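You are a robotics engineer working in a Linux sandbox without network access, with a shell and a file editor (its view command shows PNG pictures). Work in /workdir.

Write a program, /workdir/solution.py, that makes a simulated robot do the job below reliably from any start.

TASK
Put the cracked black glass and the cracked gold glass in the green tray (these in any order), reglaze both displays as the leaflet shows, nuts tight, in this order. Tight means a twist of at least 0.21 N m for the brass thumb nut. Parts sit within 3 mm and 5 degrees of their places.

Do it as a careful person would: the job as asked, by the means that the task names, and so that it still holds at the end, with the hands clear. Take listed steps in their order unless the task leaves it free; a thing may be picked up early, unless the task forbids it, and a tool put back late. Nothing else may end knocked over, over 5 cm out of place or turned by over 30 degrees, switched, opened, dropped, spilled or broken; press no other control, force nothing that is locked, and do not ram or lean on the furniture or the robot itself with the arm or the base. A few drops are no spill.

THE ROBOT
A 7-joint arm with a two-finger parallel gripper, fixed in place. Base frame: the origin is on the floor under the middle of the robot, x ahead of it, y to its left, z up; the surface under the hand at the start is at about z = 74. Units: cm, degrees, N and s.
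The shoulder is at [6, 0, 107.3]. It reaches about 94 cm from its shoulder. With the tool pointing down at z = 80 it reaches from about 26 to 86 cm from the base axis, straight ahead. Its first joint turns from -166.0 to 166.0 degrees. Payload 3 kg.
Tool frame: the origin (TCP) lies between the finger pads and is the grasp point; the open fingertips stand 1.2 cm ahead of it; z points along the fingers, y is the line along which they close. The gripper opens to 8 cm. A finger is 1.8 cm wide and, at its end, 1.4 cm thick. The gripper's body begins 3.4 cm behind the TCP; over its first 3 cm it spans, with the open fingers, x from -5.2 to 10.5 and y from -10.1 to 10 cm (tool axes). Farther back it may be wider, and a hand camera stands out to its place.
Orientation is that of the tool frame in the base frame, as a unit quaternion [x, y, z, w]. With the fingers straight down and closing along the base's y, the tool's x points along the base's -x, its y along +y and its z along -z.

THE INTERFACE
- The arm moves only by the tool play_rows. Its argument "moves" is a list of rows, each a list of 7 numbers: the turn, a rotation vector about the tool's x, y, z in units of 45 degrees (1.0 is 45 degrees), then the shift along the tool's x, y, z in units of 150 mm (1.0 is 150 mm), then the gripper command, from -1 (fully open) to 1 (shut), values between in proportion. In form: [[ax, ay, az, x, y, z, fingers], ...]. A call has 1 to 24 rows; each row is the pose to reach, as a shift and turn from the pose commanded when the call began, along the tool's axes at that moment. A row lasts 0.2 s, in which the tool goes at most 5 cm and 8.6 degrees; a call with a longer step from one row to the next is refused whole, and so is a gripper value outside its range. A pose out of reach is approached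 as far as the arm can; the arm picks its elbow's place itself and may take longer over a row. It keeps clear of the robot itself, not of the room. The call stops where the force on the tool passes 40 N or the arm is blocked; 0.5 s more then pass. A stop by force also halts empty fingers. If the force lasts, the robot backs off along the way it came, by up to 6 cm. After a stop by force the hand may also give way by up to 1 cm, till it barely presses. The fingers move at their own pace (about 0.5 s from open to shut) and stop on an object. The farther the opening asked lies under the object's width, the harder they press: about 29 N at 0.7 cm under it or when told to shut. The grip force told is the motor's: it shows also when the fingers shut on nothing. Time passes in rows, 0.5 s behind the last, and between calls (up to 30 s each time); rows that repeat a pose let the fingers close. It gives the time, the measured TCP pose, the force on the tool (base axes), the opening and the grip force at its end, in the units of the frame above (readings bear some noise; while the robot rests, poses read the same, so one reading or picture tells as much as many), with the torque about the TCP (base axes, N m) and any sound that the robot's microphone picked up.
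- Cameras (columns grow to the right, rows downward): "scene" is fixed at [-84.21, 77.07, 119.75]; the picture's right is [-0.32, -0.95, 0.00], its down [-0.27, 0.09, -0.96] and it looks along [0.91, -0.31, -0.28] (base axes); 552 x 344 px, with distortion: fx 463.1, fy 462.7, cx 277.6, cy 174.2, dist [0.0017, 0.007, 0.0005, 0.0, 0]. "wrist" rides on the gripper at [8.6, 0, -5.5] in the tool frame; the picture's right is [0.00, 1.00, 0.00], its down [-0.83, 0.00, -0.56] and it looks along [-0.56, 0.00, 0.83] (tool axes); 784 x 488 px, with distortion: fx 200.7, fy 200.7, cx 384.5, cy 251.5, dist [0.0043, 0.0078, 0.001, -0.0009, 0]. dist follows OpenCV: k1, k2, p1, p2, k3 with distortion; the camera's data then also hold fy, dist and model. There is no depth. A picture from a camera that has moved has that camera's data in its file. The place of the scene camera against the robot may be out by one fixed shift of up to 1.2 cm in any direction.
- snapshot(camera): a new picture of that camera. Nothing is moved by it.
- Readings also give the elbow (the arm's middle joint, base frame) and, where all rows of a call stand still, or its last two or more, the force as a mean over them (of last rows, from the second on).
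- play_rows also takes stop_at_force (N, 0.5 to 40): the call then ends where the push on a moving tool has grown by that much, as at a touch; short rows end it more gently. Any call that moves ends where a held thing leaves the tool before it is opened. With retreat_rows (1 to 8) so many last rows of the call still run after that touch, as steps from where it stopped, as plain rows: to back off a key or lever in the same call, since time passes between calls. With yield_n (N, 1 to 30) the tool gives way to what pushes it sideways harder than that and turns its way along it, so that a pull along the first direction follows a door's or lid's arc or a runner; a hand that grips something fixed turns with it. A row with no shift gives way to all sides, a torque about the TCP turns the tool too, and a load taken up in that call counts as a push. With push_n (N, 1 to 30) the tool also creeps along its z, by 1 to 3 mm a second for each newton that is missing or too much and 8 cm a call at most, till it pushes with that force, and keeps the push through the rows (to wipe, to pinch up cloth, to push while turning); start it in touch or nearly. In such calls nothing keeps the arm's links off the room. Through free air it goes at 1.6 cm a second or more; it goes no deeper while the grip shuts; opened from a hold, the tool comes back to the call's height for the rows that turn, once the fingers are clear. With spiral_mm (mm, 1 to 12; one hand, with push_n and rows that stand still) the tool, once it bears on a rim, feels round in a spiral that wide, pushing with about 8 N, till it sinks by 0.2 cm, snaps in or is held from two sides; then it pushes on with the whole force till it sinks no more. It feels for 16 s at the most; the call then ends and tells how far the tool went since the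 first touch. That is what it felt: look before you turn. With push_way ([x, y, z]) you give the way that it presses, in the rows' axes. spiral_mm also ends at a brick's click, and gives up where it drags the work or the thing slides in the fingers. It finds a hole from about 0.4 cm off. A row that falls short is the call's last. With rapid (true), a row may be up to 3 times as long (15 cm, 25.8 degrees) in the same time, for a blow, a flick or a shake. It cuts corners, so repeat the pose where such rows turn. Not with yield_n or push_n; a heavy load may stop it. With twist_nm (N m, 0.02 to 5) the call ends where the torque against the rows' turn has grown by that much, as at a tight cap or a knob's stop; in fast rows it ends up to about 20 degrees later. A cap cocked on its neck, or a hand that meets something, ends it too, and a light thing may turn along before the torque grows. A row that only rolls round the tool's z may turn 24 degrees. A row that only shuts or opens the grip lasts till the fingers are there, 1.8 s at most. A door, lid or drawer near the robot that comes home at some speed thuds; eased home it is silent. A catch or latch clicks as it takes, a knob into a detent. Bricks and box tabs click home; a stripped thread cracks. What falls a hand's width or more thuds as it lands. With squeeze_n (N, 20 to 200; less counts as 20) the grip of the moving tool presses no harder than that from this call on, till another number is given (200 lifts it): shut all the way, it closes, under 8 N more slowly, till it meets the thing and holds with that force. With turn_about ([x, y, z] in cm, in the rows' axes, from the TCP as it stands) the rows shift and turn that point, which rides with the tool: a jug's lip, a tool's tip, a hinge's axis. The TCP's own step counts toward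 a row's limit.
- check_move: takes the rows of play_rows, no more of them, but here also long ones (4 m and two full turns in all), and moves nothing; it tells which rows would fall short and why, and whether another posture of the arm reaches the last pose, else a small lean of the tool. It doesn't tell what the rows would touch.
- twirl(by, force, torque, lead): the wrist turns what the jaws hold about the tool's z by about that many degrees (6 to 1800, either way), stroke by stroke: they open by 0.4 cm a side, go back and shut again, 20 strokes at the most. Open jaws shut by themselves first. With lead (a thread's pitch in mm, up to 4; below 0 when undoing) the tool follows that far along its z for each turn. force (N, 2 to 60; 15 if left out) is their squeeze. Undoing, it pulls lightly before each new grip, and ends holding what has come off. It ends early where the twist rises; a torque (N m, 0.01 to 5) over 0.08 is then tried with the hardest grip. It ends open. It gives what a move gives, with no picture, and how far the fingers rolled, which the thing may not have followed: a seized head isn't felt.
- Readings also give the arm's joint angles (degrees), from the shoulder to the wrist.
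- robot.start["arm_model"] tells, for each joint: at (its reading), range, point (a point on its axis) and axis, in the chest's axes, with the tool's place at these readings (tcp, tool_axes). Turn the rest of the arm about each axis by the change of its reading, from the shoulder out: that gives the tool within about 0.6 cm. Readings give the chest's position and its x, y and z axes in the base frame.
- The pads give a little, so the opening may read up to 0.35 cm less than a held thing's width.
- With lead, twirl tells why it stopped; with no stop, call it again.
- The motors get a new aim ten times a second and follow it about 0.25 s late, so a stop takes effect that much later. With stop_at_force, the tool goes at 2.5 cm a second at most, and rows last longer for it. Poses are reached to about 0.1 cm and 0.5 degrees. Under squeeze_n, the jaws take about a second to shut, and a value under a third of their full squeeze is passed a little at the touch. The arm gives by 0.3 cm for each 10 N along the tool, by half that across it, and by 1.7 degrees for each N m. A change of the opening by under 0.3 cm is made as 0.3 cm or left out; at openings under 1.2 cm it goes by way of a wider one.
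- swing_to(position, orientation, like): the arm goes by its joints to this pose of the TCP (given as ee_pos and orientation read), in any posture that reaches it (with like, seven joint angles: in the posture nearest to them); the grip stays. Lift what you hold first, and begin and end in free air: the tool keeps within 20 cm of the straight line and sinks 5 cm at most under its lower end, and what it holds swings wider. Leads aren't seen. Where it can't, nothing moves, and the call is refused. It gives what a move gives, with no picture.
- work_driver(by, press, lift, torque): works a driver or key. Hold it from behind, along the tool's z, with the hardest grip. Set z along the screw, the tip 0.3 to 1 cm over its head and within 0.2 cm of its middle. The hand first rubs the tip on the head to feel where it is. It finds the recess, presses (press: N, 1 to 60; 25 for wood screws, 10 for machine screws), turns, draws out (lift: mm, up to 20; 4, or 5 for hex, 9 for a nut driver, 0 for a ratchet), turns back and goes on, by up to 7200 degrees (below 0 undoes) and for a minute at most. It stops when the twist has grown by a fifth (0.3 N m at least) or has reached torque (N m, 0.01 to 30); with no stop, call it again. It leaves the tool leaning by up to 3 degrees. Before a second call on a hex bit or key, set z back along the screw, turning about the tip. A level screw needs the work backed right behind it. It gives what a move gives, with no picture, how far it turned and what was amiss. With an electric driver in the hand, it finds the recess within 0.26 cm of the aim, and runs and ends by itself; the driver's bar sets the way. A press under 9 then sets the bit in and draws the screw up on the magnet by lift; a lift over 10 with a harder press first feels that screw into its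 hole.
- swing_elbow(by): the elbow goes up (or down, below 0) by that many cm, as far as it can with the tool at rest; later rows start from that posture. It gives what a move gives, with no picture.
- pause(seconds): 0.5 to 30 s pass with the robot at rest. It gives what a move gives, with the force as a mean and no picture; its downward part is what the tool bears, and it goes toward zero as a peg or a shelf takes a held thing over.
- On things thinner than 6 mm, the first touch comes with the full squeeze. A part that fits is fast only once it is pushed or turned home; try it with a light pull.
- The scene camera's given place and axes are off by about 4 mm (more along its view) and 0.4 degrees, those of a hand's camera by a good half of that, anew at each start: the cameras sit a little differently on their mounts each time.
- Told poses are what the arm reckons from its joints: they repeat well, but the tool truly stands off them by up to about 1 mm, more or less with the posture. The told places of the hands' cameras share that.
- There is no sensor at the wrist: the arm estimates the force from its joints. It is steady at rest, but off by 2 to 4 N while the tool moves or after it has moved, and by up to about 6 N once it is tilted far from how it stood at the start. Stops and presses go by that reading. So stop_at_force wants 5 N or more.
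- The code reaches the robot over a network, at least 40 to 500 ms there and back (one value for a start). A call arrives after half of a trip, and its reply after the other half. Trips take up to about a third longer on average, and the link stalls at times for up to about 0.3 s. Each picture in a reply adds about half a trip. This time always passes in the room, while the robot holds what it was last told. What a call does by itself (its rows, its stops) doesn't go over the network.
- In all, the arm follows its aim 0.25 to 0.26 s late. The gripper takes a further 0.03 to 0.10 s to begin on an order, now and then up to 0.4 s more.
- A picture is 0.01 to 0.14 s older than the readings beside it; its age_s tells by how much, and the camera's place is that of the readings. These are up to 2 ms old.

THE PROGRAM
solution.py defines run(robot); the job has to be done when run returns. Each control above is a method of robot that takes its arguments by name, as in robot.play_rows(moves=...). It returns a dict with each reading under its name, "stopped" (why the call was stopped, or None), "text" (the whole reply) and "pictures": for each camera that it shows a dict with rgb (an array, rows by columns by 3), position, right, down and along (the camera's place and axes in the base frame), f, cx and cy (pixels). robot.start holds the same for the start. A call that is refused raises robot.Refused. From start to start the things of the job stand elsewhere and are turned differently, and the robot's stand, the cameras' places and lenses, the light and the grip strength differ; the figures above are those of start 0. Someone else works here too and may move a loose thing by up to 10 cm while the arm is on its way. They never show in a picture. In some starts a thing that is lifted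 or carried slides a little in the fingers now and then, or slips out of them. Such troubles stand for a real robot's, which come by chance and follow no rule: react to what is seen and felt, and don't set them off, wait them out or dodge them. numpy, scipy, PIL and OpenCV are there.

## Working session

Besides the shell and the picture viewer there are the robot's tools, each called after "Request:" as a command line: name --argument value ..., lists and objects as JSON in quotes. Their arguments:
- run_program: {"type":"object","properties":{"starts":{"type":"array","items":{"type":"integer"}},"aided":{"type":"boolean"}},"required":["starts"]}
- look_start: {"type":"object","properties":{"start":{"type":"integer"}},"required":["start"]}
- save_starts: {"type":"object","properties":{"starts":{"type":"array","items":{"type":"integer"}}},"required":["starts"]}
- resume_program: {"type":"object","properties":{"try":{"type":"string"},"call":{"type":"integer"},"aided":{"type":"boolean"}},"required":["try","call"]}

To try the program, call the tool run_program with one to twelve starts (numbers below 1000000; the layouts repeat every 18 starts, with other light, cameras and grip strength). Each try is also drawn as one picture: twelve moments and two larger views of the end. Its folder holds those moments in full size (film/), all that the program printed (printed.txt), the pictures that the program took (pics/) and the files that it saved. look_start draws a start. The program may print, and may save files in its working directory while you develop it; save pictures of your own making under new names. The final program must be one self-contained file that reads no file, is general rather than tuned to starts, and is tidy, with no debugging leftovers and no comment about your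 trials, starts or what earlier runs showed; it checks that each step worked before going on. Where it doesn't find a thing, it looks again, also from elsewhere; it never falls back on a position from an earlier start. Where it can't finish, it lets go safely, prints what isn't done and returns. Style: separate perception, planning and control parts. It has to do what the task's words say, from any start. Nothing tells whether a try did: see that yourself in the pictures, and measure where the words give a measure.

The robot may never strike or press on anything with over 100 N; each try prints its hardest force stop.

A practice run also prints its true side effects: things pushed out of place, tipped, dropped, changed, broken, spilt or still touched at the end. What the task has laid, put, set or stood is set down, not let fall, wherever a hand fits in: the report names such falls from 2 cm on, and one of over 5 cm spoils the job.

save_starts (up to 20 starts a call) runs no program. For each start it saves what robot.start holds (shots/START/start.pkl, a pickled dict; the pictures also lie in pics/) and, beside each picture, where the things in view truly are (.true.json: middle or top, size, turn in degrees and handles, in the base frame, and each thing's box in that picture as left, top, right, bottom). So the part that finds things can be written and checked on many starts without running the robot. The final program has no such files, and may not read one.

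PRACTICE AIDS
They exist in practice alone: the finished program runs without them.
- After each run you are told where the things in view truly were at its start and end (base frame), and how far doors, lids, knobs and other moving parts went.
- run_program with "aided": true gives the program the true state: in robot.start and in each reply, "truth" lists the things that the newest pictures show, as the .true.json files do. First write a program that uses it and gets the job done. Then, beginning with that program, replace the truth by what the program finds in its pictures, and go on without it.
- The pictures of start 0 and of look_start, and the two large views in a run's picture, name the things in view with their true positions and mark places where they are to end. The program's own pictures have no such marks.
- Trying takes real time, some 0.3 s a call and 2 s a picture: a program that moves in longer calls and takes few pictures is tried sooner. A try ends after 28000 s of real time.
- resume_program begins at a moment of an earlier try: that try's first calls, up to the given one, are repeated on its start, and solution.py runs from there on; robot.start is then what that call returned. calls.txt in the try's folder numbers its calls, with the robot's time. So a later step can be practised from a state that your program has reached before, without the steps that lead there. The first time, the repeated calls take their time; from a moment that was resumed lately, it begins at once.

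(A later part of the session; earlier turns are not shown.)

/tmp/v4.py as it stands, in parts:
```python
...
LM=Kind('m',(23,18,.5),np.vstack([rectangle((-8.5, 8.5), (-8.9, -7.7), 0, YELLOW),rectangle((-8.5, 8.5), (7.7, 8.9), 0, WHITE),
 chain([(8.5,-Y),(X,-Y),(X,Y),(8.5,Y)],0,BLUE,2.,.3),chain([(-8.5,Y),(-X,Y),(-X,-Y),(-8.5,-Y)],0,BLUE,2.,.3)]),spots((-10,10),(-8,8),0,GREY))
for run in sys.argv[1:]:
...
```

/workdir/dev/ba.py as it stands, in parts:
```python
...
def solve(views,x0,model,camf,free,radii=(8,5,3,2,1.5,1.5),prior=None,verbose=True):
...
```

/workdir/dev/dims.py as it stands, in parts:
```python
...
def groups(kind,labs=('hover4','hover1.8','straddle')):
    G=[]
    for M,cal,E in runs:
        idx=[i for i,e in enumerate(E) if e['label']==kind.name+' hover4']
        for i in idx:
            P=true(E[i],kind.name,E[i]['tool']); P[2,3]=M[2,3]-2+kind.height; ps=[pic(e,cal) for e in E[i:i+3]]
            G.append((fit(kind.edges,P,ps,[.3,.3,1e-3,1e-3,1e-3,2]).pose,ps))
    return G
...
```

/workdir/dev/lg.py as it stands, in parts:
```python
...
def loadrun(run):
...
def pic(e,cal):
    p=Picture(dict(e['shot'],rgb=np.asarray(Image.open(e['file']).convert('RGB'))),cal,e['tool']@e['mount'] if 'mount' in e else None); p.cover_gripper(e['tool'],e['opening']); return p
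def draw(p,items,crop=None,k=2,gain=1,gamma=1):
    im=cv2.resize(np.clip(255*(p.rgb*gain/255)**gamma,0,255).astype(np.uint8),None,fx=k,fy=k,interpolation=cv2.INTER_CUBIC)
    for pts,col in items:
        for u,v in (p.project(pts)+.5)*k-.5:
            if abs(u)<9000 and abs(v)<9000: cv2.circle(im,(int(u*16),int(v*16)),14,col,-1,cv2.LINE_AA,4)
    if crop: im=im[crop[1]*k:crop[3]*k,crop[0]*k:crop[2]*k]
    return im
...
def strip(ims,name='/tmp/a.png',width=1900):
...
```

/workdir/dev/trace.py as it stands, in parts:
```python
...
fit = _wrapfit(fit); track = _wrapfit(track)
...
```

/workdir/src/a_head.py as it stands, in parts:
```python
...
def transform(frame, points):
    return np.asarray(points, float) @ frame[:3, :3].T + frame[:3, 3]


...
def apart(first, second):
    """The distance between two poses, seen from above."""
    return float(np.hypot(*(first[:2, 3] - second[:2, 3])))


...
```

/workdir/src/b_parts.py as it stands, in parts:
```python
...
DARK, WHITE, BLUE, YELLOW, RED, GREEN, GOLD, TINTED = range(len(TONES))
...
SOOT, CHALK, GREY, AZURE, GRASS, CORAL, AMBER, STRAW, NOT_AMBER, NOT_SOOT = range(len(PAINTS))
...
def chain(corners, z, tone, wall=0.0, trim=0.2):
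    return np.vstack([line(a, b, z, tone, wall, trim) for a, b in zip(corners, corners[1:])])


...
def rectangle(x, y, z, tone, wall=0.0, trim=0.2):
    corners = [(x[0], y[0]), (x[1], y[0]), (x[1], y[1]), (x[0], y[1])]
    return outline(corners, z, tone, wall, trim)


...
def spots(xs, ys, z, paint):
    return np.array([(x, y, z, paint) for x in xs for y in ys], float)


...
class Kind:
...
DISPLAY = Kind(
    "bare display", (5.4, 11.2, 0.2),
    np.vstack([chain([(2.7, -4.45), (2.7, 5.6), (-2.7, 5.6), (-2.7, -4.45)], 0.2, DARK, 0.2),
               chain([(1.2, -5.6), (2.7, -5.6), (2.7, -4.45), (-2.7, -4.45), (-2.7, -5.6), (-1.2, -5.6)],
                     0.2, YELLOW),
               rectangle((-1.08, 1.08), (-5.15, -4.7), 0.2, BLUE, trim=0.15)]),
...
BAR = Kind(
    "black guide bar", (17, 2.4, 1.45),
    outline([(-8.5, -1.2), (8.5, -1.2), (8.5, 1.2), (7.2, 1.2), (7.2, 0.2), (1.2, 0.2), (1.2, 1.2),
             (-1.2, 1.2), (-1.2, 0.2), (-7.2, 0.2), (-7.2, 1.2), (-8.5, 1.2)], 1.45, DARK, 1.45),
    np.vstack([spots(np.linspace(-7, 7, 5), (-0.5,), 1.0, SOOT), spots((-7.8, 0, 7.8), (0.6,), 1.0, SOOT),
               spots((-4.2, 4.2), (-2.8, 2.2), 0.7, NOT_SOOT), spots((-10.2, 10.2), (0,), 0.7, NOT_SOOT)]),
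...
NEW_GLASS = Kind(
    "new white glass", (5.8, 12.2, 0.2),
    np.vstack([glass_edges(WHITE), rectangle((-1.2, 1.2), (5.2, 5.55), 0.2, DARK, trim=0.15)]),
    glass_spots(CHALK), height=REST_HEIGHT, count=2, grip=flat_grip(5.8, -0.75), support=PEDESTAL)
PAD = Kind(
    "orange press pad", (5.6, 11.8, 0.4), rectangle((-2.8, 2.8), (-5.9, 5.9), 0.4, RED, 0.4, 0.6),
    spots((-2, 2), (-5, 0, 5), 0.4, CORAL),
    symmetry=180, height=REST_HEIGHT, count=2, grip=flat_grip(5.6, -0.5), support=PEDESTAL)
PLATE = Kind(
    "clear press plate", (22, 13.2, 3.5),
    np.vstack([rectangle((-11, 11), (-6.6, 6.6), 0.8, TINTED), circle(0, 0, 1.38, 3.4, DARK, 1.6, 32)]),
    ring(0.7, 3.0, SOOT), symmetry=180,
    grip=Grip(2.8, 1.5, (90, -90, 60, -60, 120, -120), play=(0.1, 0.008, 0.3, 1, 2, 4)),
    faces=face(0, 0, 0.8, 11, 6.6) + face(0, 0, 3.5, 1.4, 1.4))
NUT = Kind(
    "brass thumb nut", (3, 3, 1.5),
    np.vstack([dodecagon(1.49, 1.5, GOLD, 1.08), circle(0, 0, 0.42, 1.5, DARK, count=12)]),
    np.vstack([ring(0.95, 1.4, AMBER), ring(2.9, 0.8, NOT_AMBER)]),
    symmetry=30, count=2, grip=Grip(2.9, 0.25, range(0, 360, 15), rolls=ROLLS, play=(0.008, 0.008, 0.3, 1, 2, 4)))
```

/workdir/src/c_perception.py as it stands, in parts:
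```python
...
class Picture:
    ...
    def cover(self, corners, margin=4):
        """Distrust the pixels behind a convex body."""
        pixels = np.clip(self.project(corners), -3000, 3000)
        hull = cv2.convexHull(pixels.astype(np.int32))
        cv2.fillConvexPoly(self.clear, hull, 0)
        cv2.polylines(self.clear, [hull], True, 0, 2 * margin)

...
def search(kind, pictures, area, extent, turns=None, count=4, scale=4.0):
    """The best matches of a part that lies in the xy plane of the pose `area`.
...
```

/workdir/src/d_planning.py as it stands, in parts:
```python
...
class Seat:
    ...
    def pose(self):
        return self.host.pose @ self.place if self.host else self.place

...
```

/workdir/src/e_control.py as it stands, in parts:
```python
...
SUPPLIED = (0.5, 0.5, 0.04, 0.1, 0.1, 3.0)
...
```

```bash
cd /workdir && for s in 117 115; do grep -E "gap|twirl|RESISTS|SHORT" runs/029_start$s/trace.txt | cut -c1-170; echo; done; grep -h "RESISTS" runs/029_start*/trace.txt | awk '{print $2,$3}' | sort | uniq -c | head -40
```

```text
  #357 gap 0.75 (9.80 0.01 3.00 y4.3 t-0.1,0.0)
  #358 twirl 900 rolled 900.0 strokes 6 z80.38 q7 118.1 t705.2 
  #365 gap 0.49 (9.79 -0.01 2.74 y0.7 t0.0,-0.0)
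  #366 twirl 900 rolled 900.0 strokes 6 z80.27 q7 -35.2 t776.8 
  #371 gap 0.14 (9.78 -0.01 2.39 y4.4 t0.0,-0.1)
  #372 twirl 249 rolled 249.0 strokes 3 z80.06 q7 23.8 t803.2 
  #377 gap 0.02 (9.82 -0.01 2.27 y0.9 t-0.0,0.1)
  #384 gap 0.77 (-9.80 0.00 3.02 y-1.0 t-0.0,-0.0)
  #385 twirl 900 rolled 900.0 strokes 6 z80.35 q7 119.6 t878.3 
  #392 gap 0.44 (-9.80 -0.01 2.69 y2.7 t0.1,0.0)
  #393 twirl 900 rolled 900.0 strokes 6 z80.13 q7 -33.0 t950.2 
  #398 gap 0.16 (-9.81 -0.02 2.41 y-2.0 t0.1,0.0)
  #399 twirl 323 rolled 323.0 strokes 3 z80.07 q7 88.7 t978.1 
  #404 gap 0.02 (-9.79 -0.02 2.27 y-0.5 t0.1,0.1)
  #409 gap 0.01 (-9.79 -0.02 2.26 y-0.7 t0.1,0.1)
  #410 twirl 150 rolled 65.0 strokes 3 z79.93 q7 61.6 t1015.2 the twist at the wrist rose to the torque asked for
  #415 gap -0.03 (-9.78 -0.02 2.22 y14.5 t0.1,0.1)
  RESISTS True 32.6 -14/6 27/6 16/10 14/13 8/13 -2/12 -14/7 12/6 16/8 8/12 6/12 -5/12 -11/8 1/6 -21/166 -14/166
  #438 gap 0.08 (9.78 -0.02 2.33 y0.9 t0.0,-0.1)
  #439 twirl 150 rolled 150.0 strokes 2 z80.04 q7 84.8 t1072.6 
  #444 gap -0.02 (9.80 -0.01 2.23 y15.9 t0.0,0.0)
  #458 SHORT spy<resists_turning<_resists  by 0.1 cm and 5.0 degrees)
  RESISTS True 33.0 -8/6 10/6 17/6 23/7 17/12 16/13 0/13 -11/10 -15/7 23/6 20/10 4/13 -3/12 -11/12 -14/172 -6/172
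  #468 gap 0.02 (-9.79 0.02 2.27 y15.9 t-0.1,0.0)
  #469 twirl 150 rolled 150.0 strokes 2 z79.98 q7 71.3 t1134.6 
  #474 gap -0.00 (-9.80 0.02 2.25 y9.3 t-0.0,0.1)
  #488 SHORT spy<resists_turning<_resists ; short by 0.1 cm and 7.0 degrees)
  RESISTS True 33.1 6/6 13/10 2/13 4/13 -10/10 -20/6 26/6 29/12 19/13 22/13 -2/12 -15/6 -5/6 -5/6 -9/166 -13/166

  #351 gap 0.67 (9.79 0.00 2.92 y-6.1 t-0.0,-0.1)
  #352 twirl 900 rolled 900.0 strokes 6 z80.21 q7 118.8 t637.8 
  #359 gap 0.56 (9.81 0.01 2.81 y17.0 t-0.1,0.0)
  #360 twirl 900 rolled 900.0 strokes 6 z80.08 q7 -27.9 t708.0 
  #365 gap 0.05 (9.79 -0.00 2.30 y-1.5 t-0.0,-0.0)
  #372 gap 0.68 (-9.82 -0.02 2.93 y14.8 t0.0,-0.1)
  #373 twirl 900 rolled 900.0 strokes 6 z80.33 q7 118.7 t778.5 
  #380 gap 0.45 (-9.79 0.00 2.70 y15.3 t0.0,0.1)
  #381 twirl 900 rolled 900.0 strokes 6 z80.17 q7 -24.9 t849.1 
  #386 gap 0.13 (-9.81 -0.01 2.38 y-0.3 t0.1,-0.1)
  #387 twirl 227 rolled 227.0 strokes 3 z79.85 q7 7.4 t875.2 
  #392 gap -0.04 (-9.79 0.00 2.21 y12.2 t-0.0,0.0)
  #397 gap -0.04 (-9.80 0.00 2.21 y6.2 t-0.1,0.0)
  #398 twirl 150 rolled 150.0 strokes 3 z79.81 q7 27.3 t905.3 
  #403 gap -0.09 (-9.78 -0.01 2.16 y11.1 t0.0,0.1)
  RESISTS False 23.4 19/11 18/11 19/11 17/11 24/11 32/11 31/14 22/14 32/14 26/14 12/9 38/9 50/9 38/14 26/172 11/172
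  #426 gap 0.03 (9.79 0.00 2.28 y16.0 t-0.0,-0.0)
  #427 twirl 150 rolled 150.0 strokes 2 z79.82 q7 89.1 t957.0 
  #432 gap 0.08 (9.79 -0.02 2.33 y-1.4 t0.1,-0.0)
  #446 SHORT spy<resists_turning<_resists ); short by 0.2 cm and 7.0 degrees)
  RESISTS False 23.4 9/6 7/6 8/6 10/6 15/6 12/6 12/6 16/6 16/6 12/6 11/6 14/6 5/6 6/6 3/167 18/167
  #456 gap -0.09 (-9.78 -0.01 2.16 y11.1 t0.0,0.1)
  #457 twirl 150 rolled 150.0 strokes 4 z79.79 q7 -17.1 t1031.0 
  #462 gap -0.09 (-9.78 -0.01 2.16 y11.1 t0.0,0.1)
  RESISTS True 23.8 26/16 23/14 3/11 -3/9 27/11 28/14 22/16 25/14 1/11 -7/9 46/9 29/14 18/14 29/14 19/175 21/175
  #485 gap -0.02 (9.78 -0.01 2.23 y0.7 t0.0,-0.1)
  #486 twirl 150 rolled 150.0 strokes 2 z79.79 q7 88.8 t1082.7 
  #491 gap -0.04 (9.80 -0.01 2.21 y17.7 t0.0,-0.0)
  #505 SHORT spy<resists_turning<_resists ); short by 0.3 cm and 6.0 degrees)
  RESISTS True 23.6 9/9 27/9 27/9 23/9 23/9 23/9 38/9 38/11 32/11 15/14 12/14 15/14 1/11 8/11 16/170 8/170
  #515 gap -0.02 (-9.79 0.02 2.23 y3.8 t-0.1,0.0)
  #516 twirl 150 rolled 150.0 strokes 2 z79.8 q7 -30.1 t1146.7 
  #521 gap -0.10 (-9.81 0.00 2.15 y1.1 t-0.0,-0.1)
  RESISTS True 23.4 19/14 21/14 7/11 -6/9 47/9 31/14 39/16 14/14 8/11 22/9 34/9 46/14 16/14 28/14 17/175 3/175

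      2 False 23.4
      1 False 24.5
      1 False 24.6
      1 False 26.1
      1 False 31.4
      3 False 32.4
      5 False 32.5
      3 False 32.7
      1 False 32.9
      1 False 35.6
      1 False 4.6
      1 True 23.4
      1 True 23.6
      1 True 23.8
      1 True 24.5
      1 True 24.6
      1 True 24.8
      1 True 26.1
      1 True 26.3
      1 True 28.0
      1 True 28.2
      1 True 28.4
      2 True 28.7
      1 True 31.4
      2 True 31.6
      1 True 31.8
      1 True 32.3
      1 True 32.5
      1 True 32.6
      1 True 32.8
      1 True 33.0
      1 True 33.1
      2 True 35.4
      1 True 35.7
      1 True 35.8
```

```bash
cd /workdir && sed -i 's/BLUE,2\.,\.3/BLUE,0.,.3/g' /tmp/v4.py && python3 /tmp/v4.py 029_start119 029_start123 029_start113 029_start117 | grep -E "gap_u|nut|029" | cut -c1-75 | awk 'NR%2==0 || /029/'
```

```text
029_start119
   376 measu nut      d=[ 0.04 -0.03 -0.07 -0.08] sup0.57 vis0.78 ([46.2, 4
   401 measu nut      d=[-0.07 -0.06 -0.04 -0.01] sup0.59 vis0.61 ([46.2, 4
   414 gap_u          d=[ 0.08 -0.02 -0.03 -0.29] sup0.65 vis0.75 ([46.2, 4
   426 gap_u          d=[ 0.07 -0.04 -0.08 -0.19] sup0.64 vis0.76 ([46.2, 4
   438 gap_u          d=[-0.1   0.03  0.02 -0.44] sup0.53 vis0.52 ([46.2, 4
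   452 gap_u          d=[-0.01 -0.13 -0.03 -0.19] sup0.54 vis0.51 ([46.2, 4
   464 gap_u          d=[-0.14 -0.04 -0.07  0.03] sup0.57 vis0.77 ([46.2, 4
   475 gap_u          d=[-0.18 -0.05 -0.01 -0.05] sup0.50 vis0.81 ([46.2, 4
   504 gap_u          d=[-0.08  0.11  0.   -0.65] sup0.36 vis0.50 ([46.2, 4
   534 gap_u          d=[-0.18 -0.18 -0.14 -0.36] sup0.54 vis0.51 ([46.2, 4
029_start123
   342 measu nut      d=[ 0.02  0.02 -0.04 -0.2 ] sup0.80 vis0.76 ([49.8, 4
   367 measu nut      d=[-0.02  0.01 -0.03  0.07] sup0.58 vis0.60 ([49.8, 4
   380 gap_u          d=[ 0.07  0.04 -0.02 -0.23] sup0.73 vis0.74 ([49.8, 4
   392 gap_u          d=[ 0.07  0.02  0.01 -0.35] sup0.66 vis0.76 ([49.7, 4
   405 gap_u          d=[0.   0.03 0.07 0.39] sup0.57 vis0.57 ([49.7, 44.3,
   417 gap_u          d=[-0.03 -0.05 -0.03 -0.08] sup0.48 vis0.53 ([49.7, 4
   428 gap_u          d=[-0.03 -0.04 -0.07  0.13] sup0.56 vis0.63 ([49.7, 4
   457 gap_u          d=[ 0.08  0.01 -0.04 -0.24] sup0.71 vis0.75 ([49.7, 4
   486 gap_u          d=[0.03 0.1  0.01 0.57] sup0.42 vis0.55 ([49.8, 44.3,
   515 gap_u          d=[ 0.06  0.1  -0.04  0.28] sup0.69 vis0.73 ([49.8, 4
029_start113
   334 check nut      d=[ 0.06 -0.01 -0.04 -0.21] sup0.78 vis0.88 ([46.2, 4
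   455 measu nut      d=[0.05 0.12 0.05 1.48] sup0.53 vis0.59 ([46.0, 40.6,
   674 measu nut      d=[-0.08  0.25 -0.05  1.82] sup0.53 vis0.61 ([45.9, 4
   755 check nut      d=[-0.06  0.1  -0.01  1.78] sup0.32 vis0.54 ([45.9, 4
029_start117
   314 measu nut      d=[0.05 0.   0.   0.03] sup0.79 vis0.63 ([51.5, 11.1,
   340 measu nut      d=[ 0.04 -0.01  0.06 -0.02] sup0.45 vis0.57 ([51.5, 1
   353 gap_u          d=[ 0.11  0.05 -0.   -0.18] sup0.50 vis0.83 ([51.5, 1
   367 gap_u          d=[ 0.1  -0.02 -0.   -0.28] sup0.35 vis0.81 ([51.5, 1
   380 gap_u          d=[ 0.04 -0.02  0.05 -0.13] sup0.65 vis0.57 ([51.5, 1
   394 gap_u          d=[ 0.05 -0.09  0.    0.01] sup0.45 vis0.48 ([51.4, 1
   405 gap_u          d=[-0.13 -0.15 -0.01 -0.2 ] sup0.44 vis0.70 ([51.4, 1
   434 gap_u          d=[-0.01  0.06 -0.01 -0.65] sup0.46 vis0.85 ([51.5, 1
   464 gap_u          d=[ 0.09  0.13  0.12 -0.05] sup0.49 vis0.53 ([51.6, 1
```

```bash
cd /workdir && cat > /tmp/v5.py <<'E'
exec(open('/workdir/dev/lg.py').read())
X,Y=11.41,8.93
LM=Kind('m',(23,18,.5),np.vstack([rectangle((-8.5, 8.5), (-8.9, -7.7), 0, YELLOW),rectangle((-8.5, 8.5), (7.7, 8.9), 0, WHITE),
 chain([(8.5,-Y),(X,-Y),(X,Y),(8.5,Y)],0,BLUE,0,.3),chain([(-8.5,Y),(-X,Y),(-X,-Y),(-8.5,-Y)],0,BLUE,0,.3)]),np.vstack([spots((-10.5,10.5),(-8,-4,4,8),0,GREY),spots((-7.8,7.8),(-8.3,),0,AMBER)]))
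rng=np.random.default_rng(0); R={}
def disp(K,A,B): return np.linalg.norm(transform(A,K.corners)-transform(B,K.corners),axis=1).max()
for run in sorted(glob.glob('/workdir/runs/029*')):
    M,cal,E=loadrun(run.split('/')[-1])
    for e in E:
        if not(e['label'].startswith('measure_hold<carry') or e['label'].startswith('check')): continue
        if apart(e['tool'],M)>12 or not e['fits']: continue
        p=pic(e,cal); n,g,P,m=e['fits'][0]
        K=[k for k in (DISPLAY,BAR,NEW_GLASS,PAD,PLATE,NUT) if k.name==n]
        if not K or ('113' in run and K[0] is NUT): continue
        if K[0] is not PLATE and 'carry' in e['label']: p.cover(transform(P,K[0].corners))
        s=fit(LM,M,[p],SUPPLIED,(10,6,4,2.5,1.5)); a=rng.uniform(0,6.3); r=rng.uniform(1,8); G=M@pose(r*np.cos(a),r*np.sin(a),0,rng.normal(0,5))
        w=fit(LM,G,[p],SUPPLIED,(10,6,4,2.5,1.5))
        R.setdefault((e['label'][:5],n),[]).append((s.support,s.likeness,disp(LM,M,s.pose),w.support,w.likeness,disp(LM,G,w.pose)))
for k,v in sorted(R.items()):
    v=np.array(v); print(k,len(v),'sup',np.percentile(v[:,0],[0,10,50]),'like',np.percentile(v[:,1],[0,50]),'disp',np.percentile(v[:,2],[50,90,100]),'| moved: missed',((v[:,3]>.15)&(v[:,5]<.6)).sum(),'sup',np.percentile(v[:,3],[50,90]))
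E
python3 /tmp/v5.py; grep -h -B1 "refresh" runs/029*/trace.txt | grep -A1 "measure_hold" | grep refresh | awk '{print $8,$10}' | tr '\n' ' '
```

```text
('check', 'bare display') 24 sup [0.74 0.8  0.92] like [1. 1.] disp [0.07 0.09 0.14] | moved: missed 0 sup [0.09 0.16]
('check', 'black guide bar') 25 sup [0.53 0.55 0.64] like [0.75 0.8 ] disp [0.08 0.14 0.2 ] | moved: missed 1 sup [0.07 0.33]
('check', 'brass thumb nut') 18 sup [0.48 0.54 0.63] like [0.8  0.89] disp [0.1  0.13 0.15] | moved: missed 1 sup [0.12 0.39]
('check', 'clear press plate') 10 sup [0.71 0.71 0.76] like [1. 1.] disp [0.06 0.08 0.13] | moved: missed 0 sup [0.08 0.19]
('check', 'new white glass') 21 sup [0.41 0.51 0.58] like [1. 1.] disp [0.06 0.1  0.13] | moved: missed 0 sup [0.05 0.09]
('check', 'orange press pad') 21 sup [0.37 0.5  0.6 ] like [0.75 1.  ] disp [0.07 0.1  0.29] | moved: missed 0 sup [0.06 0.12]
('measu', 'bare display') 24 sup [0.71 0.8  0.92] like [1. 1.] disp [0.08 0.12 0.13] | moved: missed 1 sup [0.08 0.2 ]
('measu', 'black guide bar') 22 sup [0.19 0.26 0.64] like [0.71 0.9 ] disp [0.09 0.13 0.18] | moved: missed 0 sup [0.04 0.24]
('measu', 'brass thumb nut') 18 sup [0.44 0.56 0.64] like [1. 1.] disp [0.09 0.15 0.18] | moved: missed 0 sup [0.07 0.18]
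('measu', 'clear press plate') 10 sup [0.67 0.69 0.76] like [1. 1.] disp [0.06 0.07 0.09] | moved: missed 0 sup [0.08 0.43]
('measu', 'new white glass') 20 sup [0.44 0.53 0.67] like [1. 1.] disp [0.09 0.17 0.21] | moved: missed 1 sup [0.05 0.23]
('measu', 'orange press pad') 20 sup [0.35 0.42 0.62] like [0.86 1.  ] disp [0.09 0.17 0.36] | moved: missed 0 sup [0.08 0.25]
m0.91 0.07/0.1 m0.74 0.08/0.1 m0.87 0.30/0.1 m0.83 0.09/0.2 m0.92 0.07/0.3 m0.79 0.06/0.2 m0.87 0.11/0.0 m0.74 0.03/0.1 m0.87 0.10/0.1 m0.63 0.07/0.0 m0.79 0.09/0.1 m0.70 0.28/0.1 m0.93 0.01/0.0 m0.77 0.04/0.2 m1.00 0.18/0.3 m0.99 0.04/0.1 m0.79 0.07/0.1 m0.72 0.03/0.0 m0.93 0.30/0.3 m0.75 0.11/0.1 m0.84 0.14/0.2 m0.73 0.03/0.1 m0.79 0.25/0.1 m0.74 0.05/0.1 
```

```bash
cd /workdir && for s in 115 121 122; do grep -B2 -A1 SPIRAL runs/029_start$s/trace.txt | sed -e 's/stopped in row.*measured one//; s/the force on the tool changed.*F=/F=/' | cut -c1-150; done; echo; for s in 109 119 123; do sed -n '/^new white glass/,/^orange/p' runs/029_start$s/trace.txt | grep -E "measure|STOP|check|^new" | sed -e 's/the force on the tool changed.*F=/F=/; s/err.*hold/hold/' | cut -c1-120 | head -22; done
```

```text
  #289 measure_hold (-0.03 -0.01 3.93 y-179.6 t0.0,-0.3) m0.81 moved 0.00/0.0 err[ 0.04 -0.05] hold[0.05 0.01 2.68]
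  #293 STOP lower<place<transfer: in row 11: F=[-0.5, -1.5, -3.7] w=2.78
  #294 SPIRAL z79.99 t489.0  ['the tool went since the first touch: [0.07, -0.16, -0.45]']
  #295 measure_hold (0.07 0.01 1.42 y179.8 t-0.0,-0.1) m0.81 moved 0.04/1.0 err[ 0.02 -0.01] hold[0.06 0.   2.64]
  #291 measure_hold (0.06 -0.03 3.93 y179.9 t0.2,0.5) m0.73 moved 0.02/0.2 err[-0.03 -0.09] hold[0.01 0.01 2.68]
  #295 STOP lower<place<transfer: in row 10: F=[-1.0, -0.5, -2.4] w=2.77
  #296 SPIRAL z80.12 t506.9  ['the tool went since the first touch: [0.0, 0.09, -0.06]']
  #297 measure_hold (-0.08 -0.03 1.46 y179.9 t-0.0,-0.1) m0.68 moved 0.05/1.0 err[-0.03  0.05] hold[0.01 0.   2.63]
--
  #317 measure_hold (9.83 -0.01 3.98 y151.5 t-0.3,0.4) m0.92 moved 0.00/1.1 err[-0.    0.03] hold[-0.03 -0.01  1.47]
  #321 STOP lower<place<transfer: in row 3: F=[-0.9, 1.0, 2.2] w=2.92
  #322 SPIRAL z80.53 t553.7  ['the tool went since the first touch: [-0.04, 0.07, -0.59]']
  #323 measure_hold (9.77 -0.11 3.01 y150.7 t0.4,0.6) m0.88 moved 0.03/1.1 err[-0.  0.] hold[-0.01 -0.01  1.5 ]
--
  #343 measure_hold (-9.79 -0.05 3.97 y119.7 t0.1,3.2) m0.81 moved 0.03/2.9 err[-0.06 -0.04] hold[0.   0.   1.42]
  #347 STOP lower<place<transfer: in row 3: F=[0.4, 0.8, 0.6] w=2.88
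  #348 SPIRAL z80.44 t600.3  ['the tool went since the first touch: [-0.02, 0.06, -0.61]']
  #349 measure_hold (-9.84 -0.12 3.00 y120.4 t0.1,0.8) m0.78 moved 0.02/1.1 err[-0.03  0.01] hold[0.02 0.01 1.42]
  #364 measure_hold (-9.75 -0.03 3.87 y150.0 t1.7,3.2) m0.80 moved 0.07/3.6 err[-0.04 -0.1 ] hold[ 0.07 -0.    1.46]
  #368 STOP lower<place<transfer: in row 3: F=[-0.3, -0.4, 0.9] w=2.86
  #369 SPIRAL z80.54 t639.2  ['the tool went since the first touch: [-0.01, 0.0, -0.61]']
  #370 measure_hold (-9.74 -0.04 3.00 y149.6 t0.7,1.4) m0.76 moved 0.03/1.6 err[ 0.06 -0.11] hold[0.09 0.   1.46]

new white glass at (18.60 -6.64 0.50 y-1.2 t-0.0,0.0) t=288.8 #180
  #194 measure_hold (4.19 0.02 3.47 y0.0 t-0.4,0.0) m0.83 moved 0.02/0.1 hold[ 2.02 -0.01  0.5 ]
  #196 measure_hold (4.22 0.02 1.76 y-0.1 t0.4,0.0) m0.95 moved 0.01/0.1 hold[ 2.01 -0.01  0.5 ]
  #200 STOP lower<place<transfer: in row 4: F=[1.2, -1.1, 0.4] w=5.69
  #201 measure_hold (4.14 0.06 1.43 y0.0 t0.7,-0.0) m0.97 moved 0.01/0.5 hold[ 2.02 -0.01  0.51]
  #204 measure_hold (4.22 0.01 1.82 y0.0 t0.2,0.3) m0.97 moved 0.00/0.1 hold[ 2.02 -0.01  0.51]
  #208 STOP lower<place<transfer: in row 4: F=[-0.3, -2.6, 0.3] w=5.69
  #209 measure_hold (4.19 0.05 1.39 y0.1 t1.0,0.4) m0.94 moved 0.01/0.4 hold[ 2.02 -0.01  0.52]
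  #212 measure_hold (4.17 0.06 1.84 y0.2 t-0.1,0.1) m0.94 moved 0.00/0.1 hold[ 2.02 -0.01  0.52]
  #216 STOP lower<place<transfer: in row 3: F=[0.4, -0.8, 1.1] w=5.69
  #217 measure_hold (4.16 0.05 1.38 y-0.2 t0.4,0.0) m0.96 moved 0.01/0.3 hold[ 2.02 -0.01  0.53]
  #220 measure_hold (4.25 -0.00 1.75 y-0.2 t0.4,0.0) m0.97 moved 0.00/0.0 hold[ 2.02 -0.01  0.53]
  #225 measure_hold (4.23 0.04 1.00 y-0.4 t0.8,0.2) m0.97 moved 0.00/0.2 hold[ 2.01 -0.01  0.53]
  #228 check        (4.19 0.04 0.95 y-0.4 t1.4,0.2) m0.96 moved 0.18/0.7 err[-0.03 -0.03]
  #230 check        (4.19 0.05 0.96 y-0.4 t1.3,0.3) m0.98 moved 0.18/0.5 err[-0.02 -0.02]
new white glass at (27.78 -6.88 0.51 y-1.3 t-0.0,0.1) t=361.3 #236
  #249 measure_hold (-4.21 -0.01 3.42 y-0.1 t-0.3,0.2) m0.78 moved 0.02/0.4 hold[ 2.04 -0.02  0.45]
  #251 measure_hold (-4.16 -0.04 1.79 y-0.2 t0.0,-0.4) m0.95 moved 0.01/0.3 hold[ 2.03 -0.02  0.44]
  #256 measure_hold (-4.16 -0.02 0.88 y-0.2 t0.1,-0.0) m0.96 moved 0.00/0.2 hold[ 2.03 -0.01  0.44]
  #259 check        (-4.17 -0.03 0.82 y-0.2 t0.2,0.0) m0.97 moved 0.04/0.1 err[-0.   -0.06]
new white glass at (18.35 -10.06 0.45 y-0.9 t0.0,0.1) t=289.8 #178
  #192 measure_hold (4.19 -0.06 3.37 y0.3 t0.1,-0.3) m0.88 moved 0.06/0.3 hold[1.94 0.06 0.46]
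  #194 measure_hold (4.28 -0.16 1.83 y-0.2 t-0.2,-0.1) m0.96 moved 0.01/0.2 hold[1.94 0.07 0.45]
  #198 STOP lower<place<transfer: in row 3: F=[0.3, -0.7, 2.2] w=5.69
  #199 measure_hold (4.32 -0.00 1.45 y-0.1 t0.1,-0.4) m0.97 moved 0.01/0.2 hold[1.93 0.07 0.44]
  #202 measure_hold (4.15 -0.05 1.70 y-0.1 t-0.3,0.0) m0.97 moved 0.01/0.0 hold[1.94 0.07 0.44]
  #207 measure_hold (4.26 -0.05 1.19 y-0.1 t-2.8,-0.5) m0.97 moved 0.08/2.4 hold[1.92 0.06 0.36]
  #210 measure_hold (4.24 -0.07 1.77 y0.3 t-0.0,0.1) m0.98 moved 0.01/0.1 hold[1.93 0.06 0.36]
  #214 STOP lower<place<transfer: in row 4: F=[-0.1, -1.3, 1.7] w=5.69
  #215 measure_hold (4.22 0.07 1.45 y0.2 t-0.1,-0.3) m0.88 moved 0.01/0.2 hold[1.92 0.06 0.35]
  #218 measure_hold (4.28 -0.01 1.68 y0.2 t-0.0,-0.2) m0.97 moved 0.01/0.1 hold[1.93 0.06 0.35]
  #222 STOP lower<place<transfer: in row 4: F=[-0.5, -0.4, 2.4] w=5.69
  #223 measure_hold (4.28 0.01 1.44 y-0.5 t0.1,-0.1) m0.86 moved 0.02/0.5 hold[1.92 0.06 0.33]
  #226 measure_hold (4.16 -0.00 1.76 y0.1 t-0.0,0.1) m0.94 moved 0.01/0.2 hold[1.92 0.06 0.34]
  #231 measure_hold (4.14 0.07 0.95 y0.1 t-0.1,-0.1) m0.85 moved 0.03/0.3 hold[1.9  0.06 0.33]
  #234 check        (4.17 0.04 0.79 y0.1 t0.2,-0.2) m0.99 moved 0.04/0.3 err[ 0.03 -0.04]
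new white glass at (27.56 -10.18 0.42 y-1.0 t0.0,0.1) t=363.9 #234
  #248 measure_hold (-4.15 -0.03 3.49 y-0.1 t0.0,-0.1) m0.83 moved 0.05/0.0 hold[2.01 0.05 0.5 ]
  #250 measure_hold (-4.19 -0.06 1.66 y-0.0 t0.3,0.4) m0.98 moved 0.00/0.1 hold[2.01 0.05 0.5 ]
  #255 measure_hold (-4.14 -0.04 1.14 y-0.1 t-3.1,-0.4) m0.84 moved 0.10/2.6 hold[1.98 0.06 0.4 ]
  #258 measure_hold (-4.15 0.03 1.80 y-0.1 t-0.3,-0.1) m0.90 moved 0.00/0.2 hold[1.99 0.05 0.4 ]
  #262 STOP lower<place<transfer: in row 4: F=[0.1, -0.3, 0.4] w=5.69
new white glass at (17.75 -12.23 0.50 y0.3 t0.0,0.1) t=274.7 #176
  #190 measure_hold (4.20 -0.03 3.43 y-0.4 t-0.2,0.3) m0.85 moved 0.06/0.5 hold[ 1.99 -0.06  0.48]
  #192 measure_hold (4.16 0.08 1.76 y-0.4 t0.0,0.2) m0.97 moved 0.01/0.2 hold[ 1.98 -0.06  0.49]
  #196 STOP lower<place<transfer: in row 3: F=[0.3, 0.0, -1.6] w=5.69
  #197 measure_hold (4.14 -0.00 1.49 y-0.3 t0.3,-0.5) m0.96 moved 0.01/0.5 hold[ 1.99 -0.05  0.48]
  #200 measure_hold (4.16 0.07 1.72 y-0.3 t0.1,0.2) m0.96 moved 0.01/0.1 hold[ 1.99 -0.05  0.49]
  #204 STOP lower<place<transfer: in row 4: F=[0.1, 0.6, 0.5] w=5.69
  #205 measure_hold (4.13 0.10 1.48 y-0.3 t0.0,0.2) m0.97 moved 0.01/0.1 hold[ 1.98 -0.05  0.47]
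  #208 measure_hold (4.18 -0.00 1.78 y-0.3 t-0.3,-0.1) m0.96 moved 0.00/0.1 hold[ 1.98 -0.06  0.48]
  #212 STOP lower<place<transfer: in row 4: F=[2.0, 0.6, -1.9] w=5.69
  #213 measure_hold (4.14 0.12 1.38 y-0.3 t1.3,0.1) m0.97 moved 0.02/0.8 hold[ 1.99 -0.05  0.49]
  #216 measure_hold (4.22 -0.12 1.79 y-0.3 t-0.1,-0.0) m0.97 moved 0.00/0.0 hold[ 1.99 -0.06  0.49]
  #221 measure_hold (4.20 -0.02 0.83 y-0.3 t-0.1,-0.0) m0.90 moved 0.03/0.1 hold[ 1.96 -0.06  0.5 ]
  #224 check        (4.19 -0.04 0.80 y-0.1 t0.2,0.1) m0.96 moved 0.04/0.3 err[-0.01 -0.06]
new white glass at (26.95 -12.19 0.45 y0.5 t0.0,0.1) t=339.0 #224
  #238 measure_hold (-4.17 0.04 3.51 y-0.3 t-0.1,-0.1) m0.84 moved 0.05/0.1 hold[ 2.   -0.05  0.43]
  #240 measure_hold (-4.24 -0.02 1.66 y-0.1 t0.3,0.4) m0.97 moved 0.01/0.1 hold[ 2.   -0.05  0.43]
  #245 measure_hold (-4.25 -0.01 0.87 y-0.2 t-0.1,0.0) m0.87 moved 0.01/0.1 hold[ 1.99 -0.05  0.44]
  #248 check        (-4.27 -0.00 0.84 y-0.2 t0.2,-0.0) m0.97 moved 0.06/0.3 err[ 0.04 -0.06]
```

```bash
cd /workdir && cat > /tmp/v1.py <<'E'
exec(open('/workdir/dev/lg.py').read())
M,cal,E=loadrun('029_start109')
ims=[]
for e in E:
    if e['call'] in (225,228,259):
        p=pic(e,cal); ims.append(draw(p,[],(230,0,560,330),2,1,.6))
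    if e['call'] in (201,225,228,234,259,285,310,330): print(e['call'],e['label'],[(t['name'][-9:],np.linalg.solve(M,[*t['centre'],1])[:3],t['tilt'],t['foot_top_z']) for t in e['truth'] if apart(pose(*t['centre']),M@pose(4.2))<3])
strip(ims,width=2000)
E
python3 /tmp/v1.py
```

```text
Traceback (most recent call last):
  File "/tmp/v1.py", line 7, in <module>
    if e['call'] in (201,225,228,234,259,285,310,330): print(e['call'],e['label'],[(t['name'][-9:],np.linalg.solve(M,[*t['centre'],1])[:3],t['tilt'],t['foot_top_z']) for t in e['truth'] if apart(pose(*t['centre']),M@pose(4.2))<3])
                                                                                                                                                                                                         ~^^^^^^^^^^
KeyError: 'centre'
```

View /tmp/a.png

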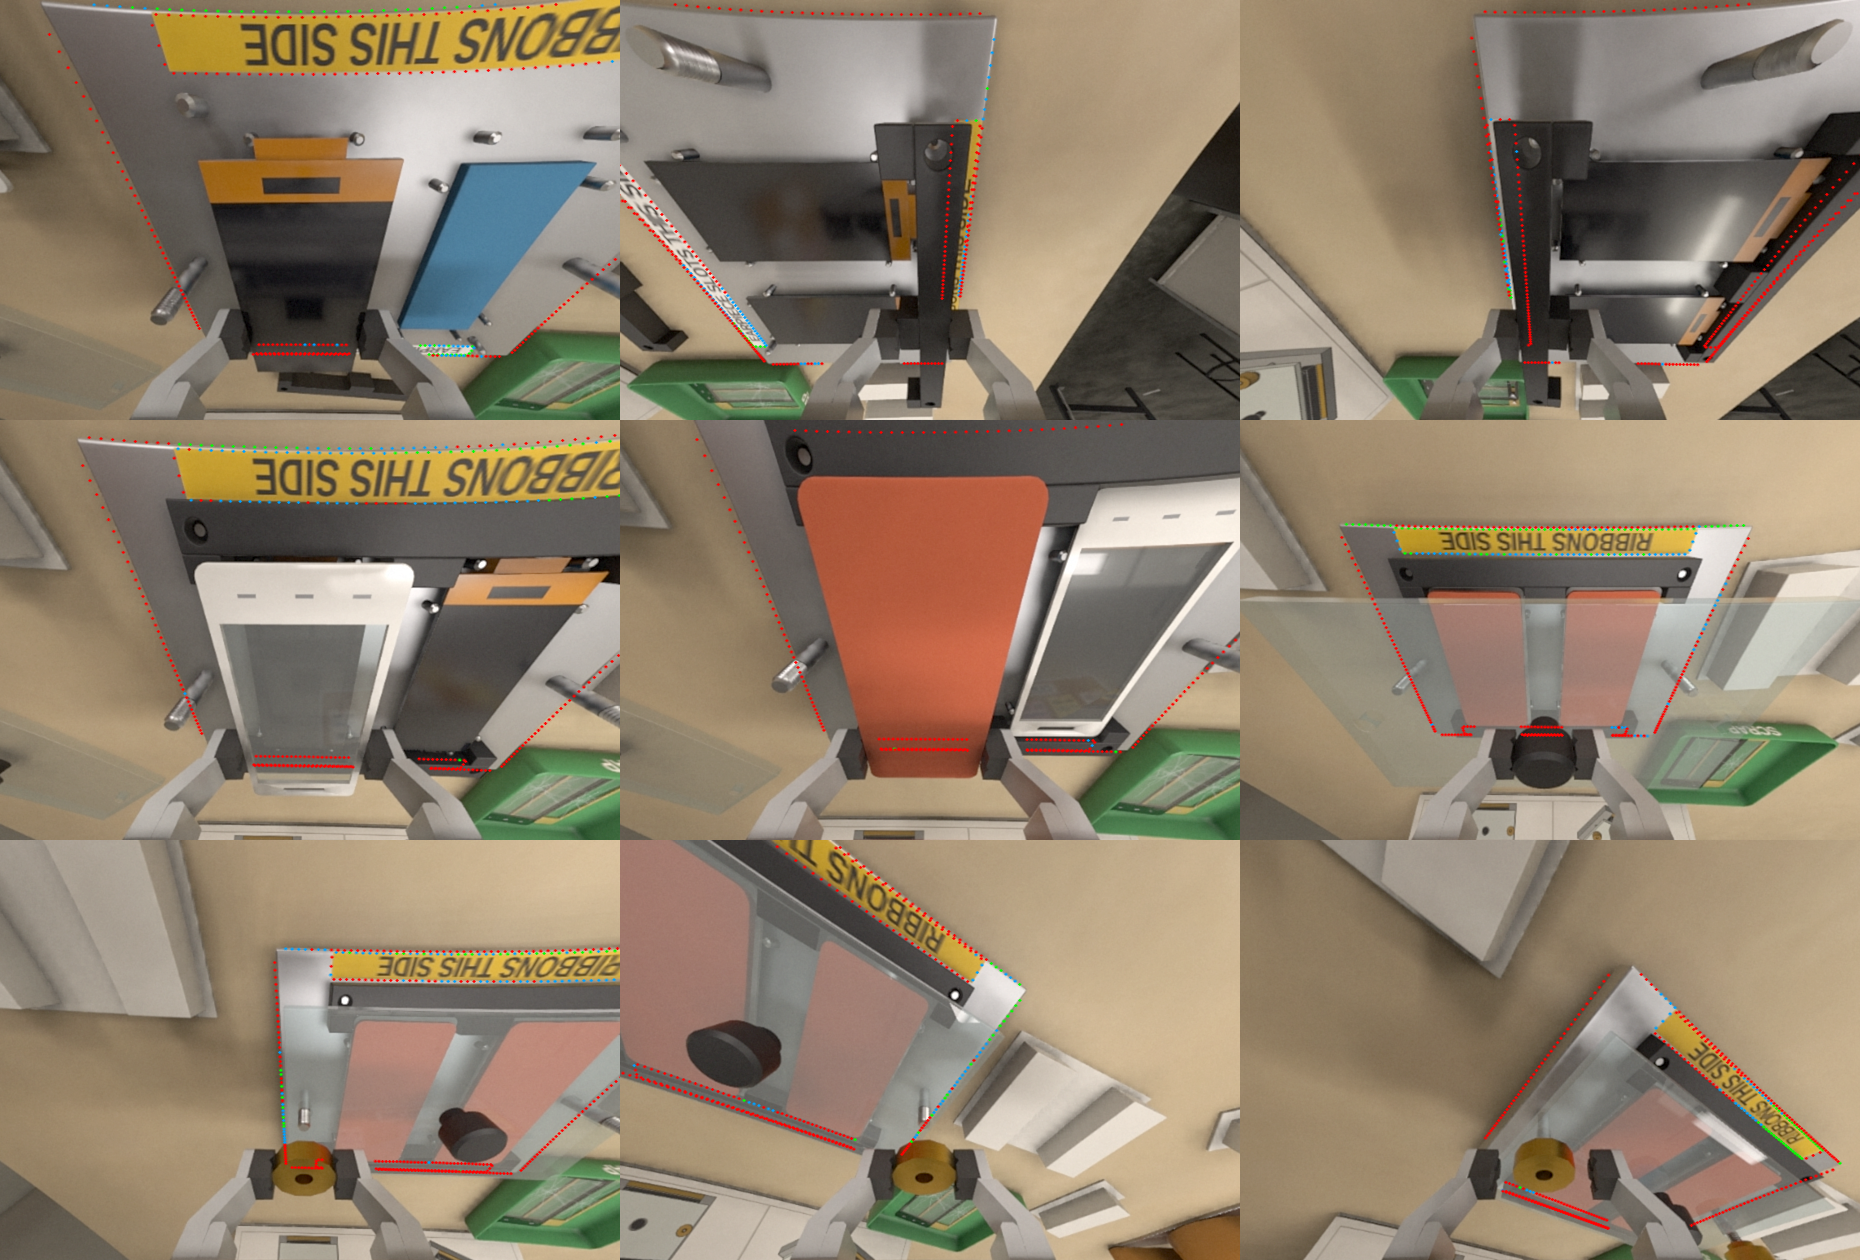

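```bash
cd /workdir && cat > /tmp/v1.py <<'E'
exec(open('/workdir/dev/lg.py').read())
M,cal,E=loadrun('029_start109')
ims=[]
for e in E:
    if e['call'] in (228,259):
        p=pic(e,cal); ims.append(draw(p,[],(250,40,530,330),2,1,.6))
    if 200<e['call']<340 and e['label'].startswith('check') or e['call']==201: print(e['call'],e['label'][:8],[(t['name'][-9:],np.linalg.solve(M,[*t['centre'],1])[:3],t['tilt'],t['foot_top_z']) for t in e['truth'] if 'centre' in t and apart(pose(*t['centre']),M@pose(4.2))<3])
strip(ims,width=2000)
E
python3 /tmp/v1.py
```

```text
201 measure_ [('ite glass', array([4.13, 0.15, 1.47]), 1, [77.4, 77.7]), ('e display', array([4.13, 0.15, 0.77]), 1, [76.6, 77.1])]
228 check<tr [('ite glass', array([4.2 , 0.08, 1.07]), 1, [76.8, 77.3]), ('e display', array([4.13, 0.15, 0.77]), 1, [76.6, 77.1])]
230 check<tr [('ite glass', array([4.2 , 0.08, 1.07]), 1, [76.8, 77.3]), ('e display', array([4.13, 0.15, 0.77]), 1, [76.6, 77.1])]
232 check<tr [('ite glass', array([4.2 , 0.08, 1.07]), 1, [76.8, 77.3]), ('e display', array([4.13, 0.15, 0.77]), 1, [76.6, 77.1])]
259 check<tr [('ite glass', array([4.2 , 0.08, 1.07]), 1, [76.8, 77.3]), ('e display', array([4.13, 0.15, 0.77]), 1, [76.6, 77.1])]
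285 check<tr [('ite glass', array([4.2 , 0.08, 1.07]), 1, [76.8, 77.3]), ('e display', array([4.13, 0.15, 0.77]), 1, [76.6, 77.1]), ('press pad', array([4.13, 0.01, 1.37]), 1, [77.0, 77.7])]
287 check<tr [('ite glass', array([4.2 , 0.08, 1.07]), 1, [76.8, 77.3]), ('e display', array([4.13, 0.15, 0.77]), 1, [76.6, 77.1]), ('press pad', array([4.13, 0.01, 1.37]), 1, [77.0, 77.7])]
289 check<tr [('ite glass', array([4.2 , 0.08, 1.07]), 1, [76.8, 77.3]), ('e display', array([4.13, 0.15, 0.77]), 1, [76.6, 77.1]), ('press pad', array([4.13, 0.01, 1.37]), 1, [77.0, 77.7])]
317 check<tr [('ite glass', array([4.2 , 0.08, 1.07]), 1, [76.8, 77.3]), ('e display', array([4.13, 0.15, 0.77]), 1, [76.6, 77.1]), ('press pad', array([4.13, 0.01, 1.37]), 1, [77.0, 77.7])]
```

```bash
cd /workdir && cat > /tmp/v1.py <<'E'
exec(open('/workdir/dev/lg.py').read())
for run in sorted(glob.glob('/workdir/runs/02[79]*')):
  try: M,cal,E=loadrun(run.split('/')[-1])
  except Exception: continue
  for sx in (4.2,-4.2):
    last=None; out=[]
    for e in E:
        T=[(t['centre'],t['tilt'],t['foot_top_z']) for t in e['truth'] if t['name']=='bare display' and apart(pose(*t['centre']),M@pose(sx))<1 and t['centre'][2]<77.0]
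        if T and T[0]!=last: last=T[0]; out.append(f"#{e['call']}{e['label'][:4]} {np.linalg.solve(M,[*T[0][0],1])[:2]} {T[0][1]} {T[0][2][1]}")
    if last and (last[1] or last[2][1]>76.85): print(run[-12:],*out)
E
python3 /tmp/v1.py; sed -n '/^bare display/,/^new white/p' runs/029_start109/trace.txt | cut -c1-130 | grep -v refresh
```

```text
bare display at (-21.91 -11.77 0.47 y-0.0 t-0.0,0.0) t=143.6 #84
  grasp h90 [ 0.    2.   -0.75] lean 0 open 6.8
  #97 measure_hold (4.15 -0.05 2.71 y-0.3 t0.1,0.2) m0.84 moved 0.03/0.3 err[-0.02 -0.06] hold[ 2.01 -0.02  0.49]
  #99 measure_hold (4.20 0.00 1.12 y0.2 t0.0,-0.3) m0.98 moved 0.02/0.4 err[-0.05 -0.06] hold[ 2.   -0.01  0.47]
  #104 measure_hold (4.20 0.15 0.92 y-0.1 t-0.2,-0.1) m1.00 moved 0.00/0.1 err[ 0.05 -0.05] hold[ 2.   -0.02  0.47]
  #107 check        (4.22 0.13 0.73 y-0.1 t1.2,0.2) m0.84 moved 0.15/1.5 err[ 0.05 -0.08]
bare display at (-31.13 -11.83 0.45 y0.2 t-0.1,0.0) t=178.4 #107
  grasp h90 [ 0.    2.   -0.75] lean 0 open 6.8
  #121 measure_hold (-4.22 -0.01 2.70 y0.0 t0.1,0.1) m0.86 moved 0.02/0.2 err[-0.02 -0.01] hold[ 2.01 -0.01  0.44]
  #123 measure_hold (-4.21 0.01 1.17 y0.0 t0.1,0.1) m0.83 moved 0.00/0.1 err[ 0.   -0.01] hold[ 2.01 -0.01  0.44]
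  #128 measure_hold (-4.16 0.01 0.86 y0.0 t-0.1,0.2) m0.88 moved 0.01/0.2 err[ 0.04 -0.04] hold[ 2.01 -0.01  0.44]
  #131 check        (-4.19 0.03 0.59 y-0.0 t0.1,0.3) m0.82 moved 0.04/0.2 err[ 0.03 -0.01]
black guide bar at (-1.86 -17.28 -2.02 y-2.2 t0.0,-0.0) t=214.3 #131
  grasp h180 [0.  0.  0.4] lean 0 open 3.8
  #144 measure_hold (-0.00 -6.36 3.08 y0.2 t-0.7,-0.3) m0.77 moved 0.04/0.4 err[0.07 0.01] hold[ 0.01 -0.03  1.6 ]
  #146 measure_hold (-0.01 -6.38 1.52 y0.0 t0.3,0.1) m0.70 moved 0.01/0.1 err[0.05 0.  ] hold[ 0.   -0.04  1.6 ]
  #151 measure_hold (-0.02 -6.40 0.08 y-0.1 t0.0,0.1) m0.57 moved 0.01/0.1 err[ 0.04 -0.01] hold[ 0.   -0.03  1.61]
  #154 check        (-0.03 -6.40 0.00 y-0.1 t-0.4,-0.2) m0.70 moved 0.01/0.5 err[0.03 0.  ]
black guide bar at (2.17 16.54 -2.06 y-17.3 t-0.0,-0.0) t=249.7 #154
  grasp h180 [0.  0.  0.4] lean 0 open 3.8
  #168 measure_hold (-0.03 6.42 3.27 y-179.5 t-0.1,-0.2) m0.76 moved 0.07/0.5 err[-0.01 -0.03] hold[-0.06 -0.03  1.63]
  #170 measure_hold (-0.05 6.40 1.43 y-180.0 t0.2,-0.2) m0.77 moved 0.01/0.3 err[-0.04  0.06] hold[-0.06 -0.04  1.63]
  #175 measure_hold (0.03 6.43 0.32 y-179.8 t0.4,0.4) m0.62 moved 0.05/0.7 err[0.04 0.03] hold[-0.06 -0.04  1.68]
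  #178 check        (-0.00 6.38 -0.03 y-179.9 t2.1,0.1) m0.74 moved 0.07/1.7 err[-0.02  0.03]
  #180 check        (-0.00 6.40 0.00 y-179.8 t1.1,-0.2) m0.72 moved 0.04/1.0 err[-0.    0.04]
new white glass at (18.60 -6.64 0.50 y-1.2 t-0.0,0.0) t=288.8 #180
```

```bash
cd /workdir && sed -n '96,108p' runs/029_start109/calls.txt | cut -c1-260; cat > /tmp/v1.py <<'E'
exec(open('/workdir/dev/lg.py').read())
M,cal,E=loadrun('029_start109'); last=None
for e in E:
    if e['call'] in (97,99,104): print(e['call'],np.linalg.solve(M,e['tool'])[:3,3])
    T=[(t['centre'],t['tilt'],t['foot_top_z']) for t in e['truth'] if t['name']=='bare display' and apart(pose(*t['centre']),M@pose(4.2))<1]
    if T and T[0]!=last: last=T[0]; print(e['call'],e['label'][:9],T[0])
# where parts are after 'lower' against the goal, all runs
import re
for nm,goal in (('bare display',0),('new white glass',0)):
    v=[]
    for f in glob.glob('/workdir/runs/029*/trace.txt'):
        cur=''
        L=open(f).read().split('\n')
        for a,b in zip(L,L[1:]):
            if ' at (' in a: cur=a
            if cur.startswith(nm) and 'measure_hold' in a and 'check' in b:
                x,y,z=map(float,re.search(r'\((\S+) (\S+) (\S+)',a).groups()); v.append((x-4.2*np.sign(x),y,z))
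    v=np.array(v); print(nm,v.mean(0),v.std(0),abs(v).max(0))
E
python3 /tmp/v1.py
```

```text
96 166.1 s play_rows
97 166.3 s snapshot
98 167.8 s play_rows
99 168.0 s snapshot
100 169.7 s play_rows
101 171.4 s play_rows
102 173.0 s play_rows
103 174.3 s play_rows
104 174.4 s snapshot
105 175.9 s play_rows
106 178.4 s play_rows
107 178.5 s snapshot
108 182.3 s play_rows
97 [4.15 1.96 3.21]
97 measure_h ([42.1, 44.9, 78.8], 1, [78.7, 79.0])
99 [4.18 2.01 1.58]
99 measure_h ([42.2, 44.9, 77.2], 0, [77.1, 77.4])
104 [4.19 2.15 1.37]
104 measure_h ([42.2, 45.0, 77.0], 0, [76.9, 77.1])
107 check<tra ([42.2, 45.0, 76.8], 1, [76.6, 77.1])
360 measure_h ([42.2, 44.9, 76.8], 1, [76.6, 77.1])
412 gap_under ([42.2, 44.9, 76.9], 1, [76.6, 77.1])
425 gap_under ([42.1, 44.8, 76.7], 0, [76.6, 76.8])
437 gap_under ([42.0, 44.8, 76.7], 0, [76.6, 76.8])
448 gap_under ([42.1, 44.8, 76.7], 0, [76.6, 76.8])
471 gap_under ([42.0, 44.8, 76.7], 0, [76.6, 76.8])
477 gap_under ([42.1, 44.8, 76.7], 0, [76.6, 76.8])
501 gap_under ([42.3, 44.8, 76.7], 0, [76.6, 76.8])
536 gap_under ([42.2, 44.8, 76.7], 0, [76.6, 76.8])
bare display [ 0.01 -0.    0.88] [0.03 0.05 0.05] [0.07 0.15 1.02]
new white glass [0.01 0.   0.88] [0.05 0.04 0.05] [0.1  0.08 1.  ]
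```

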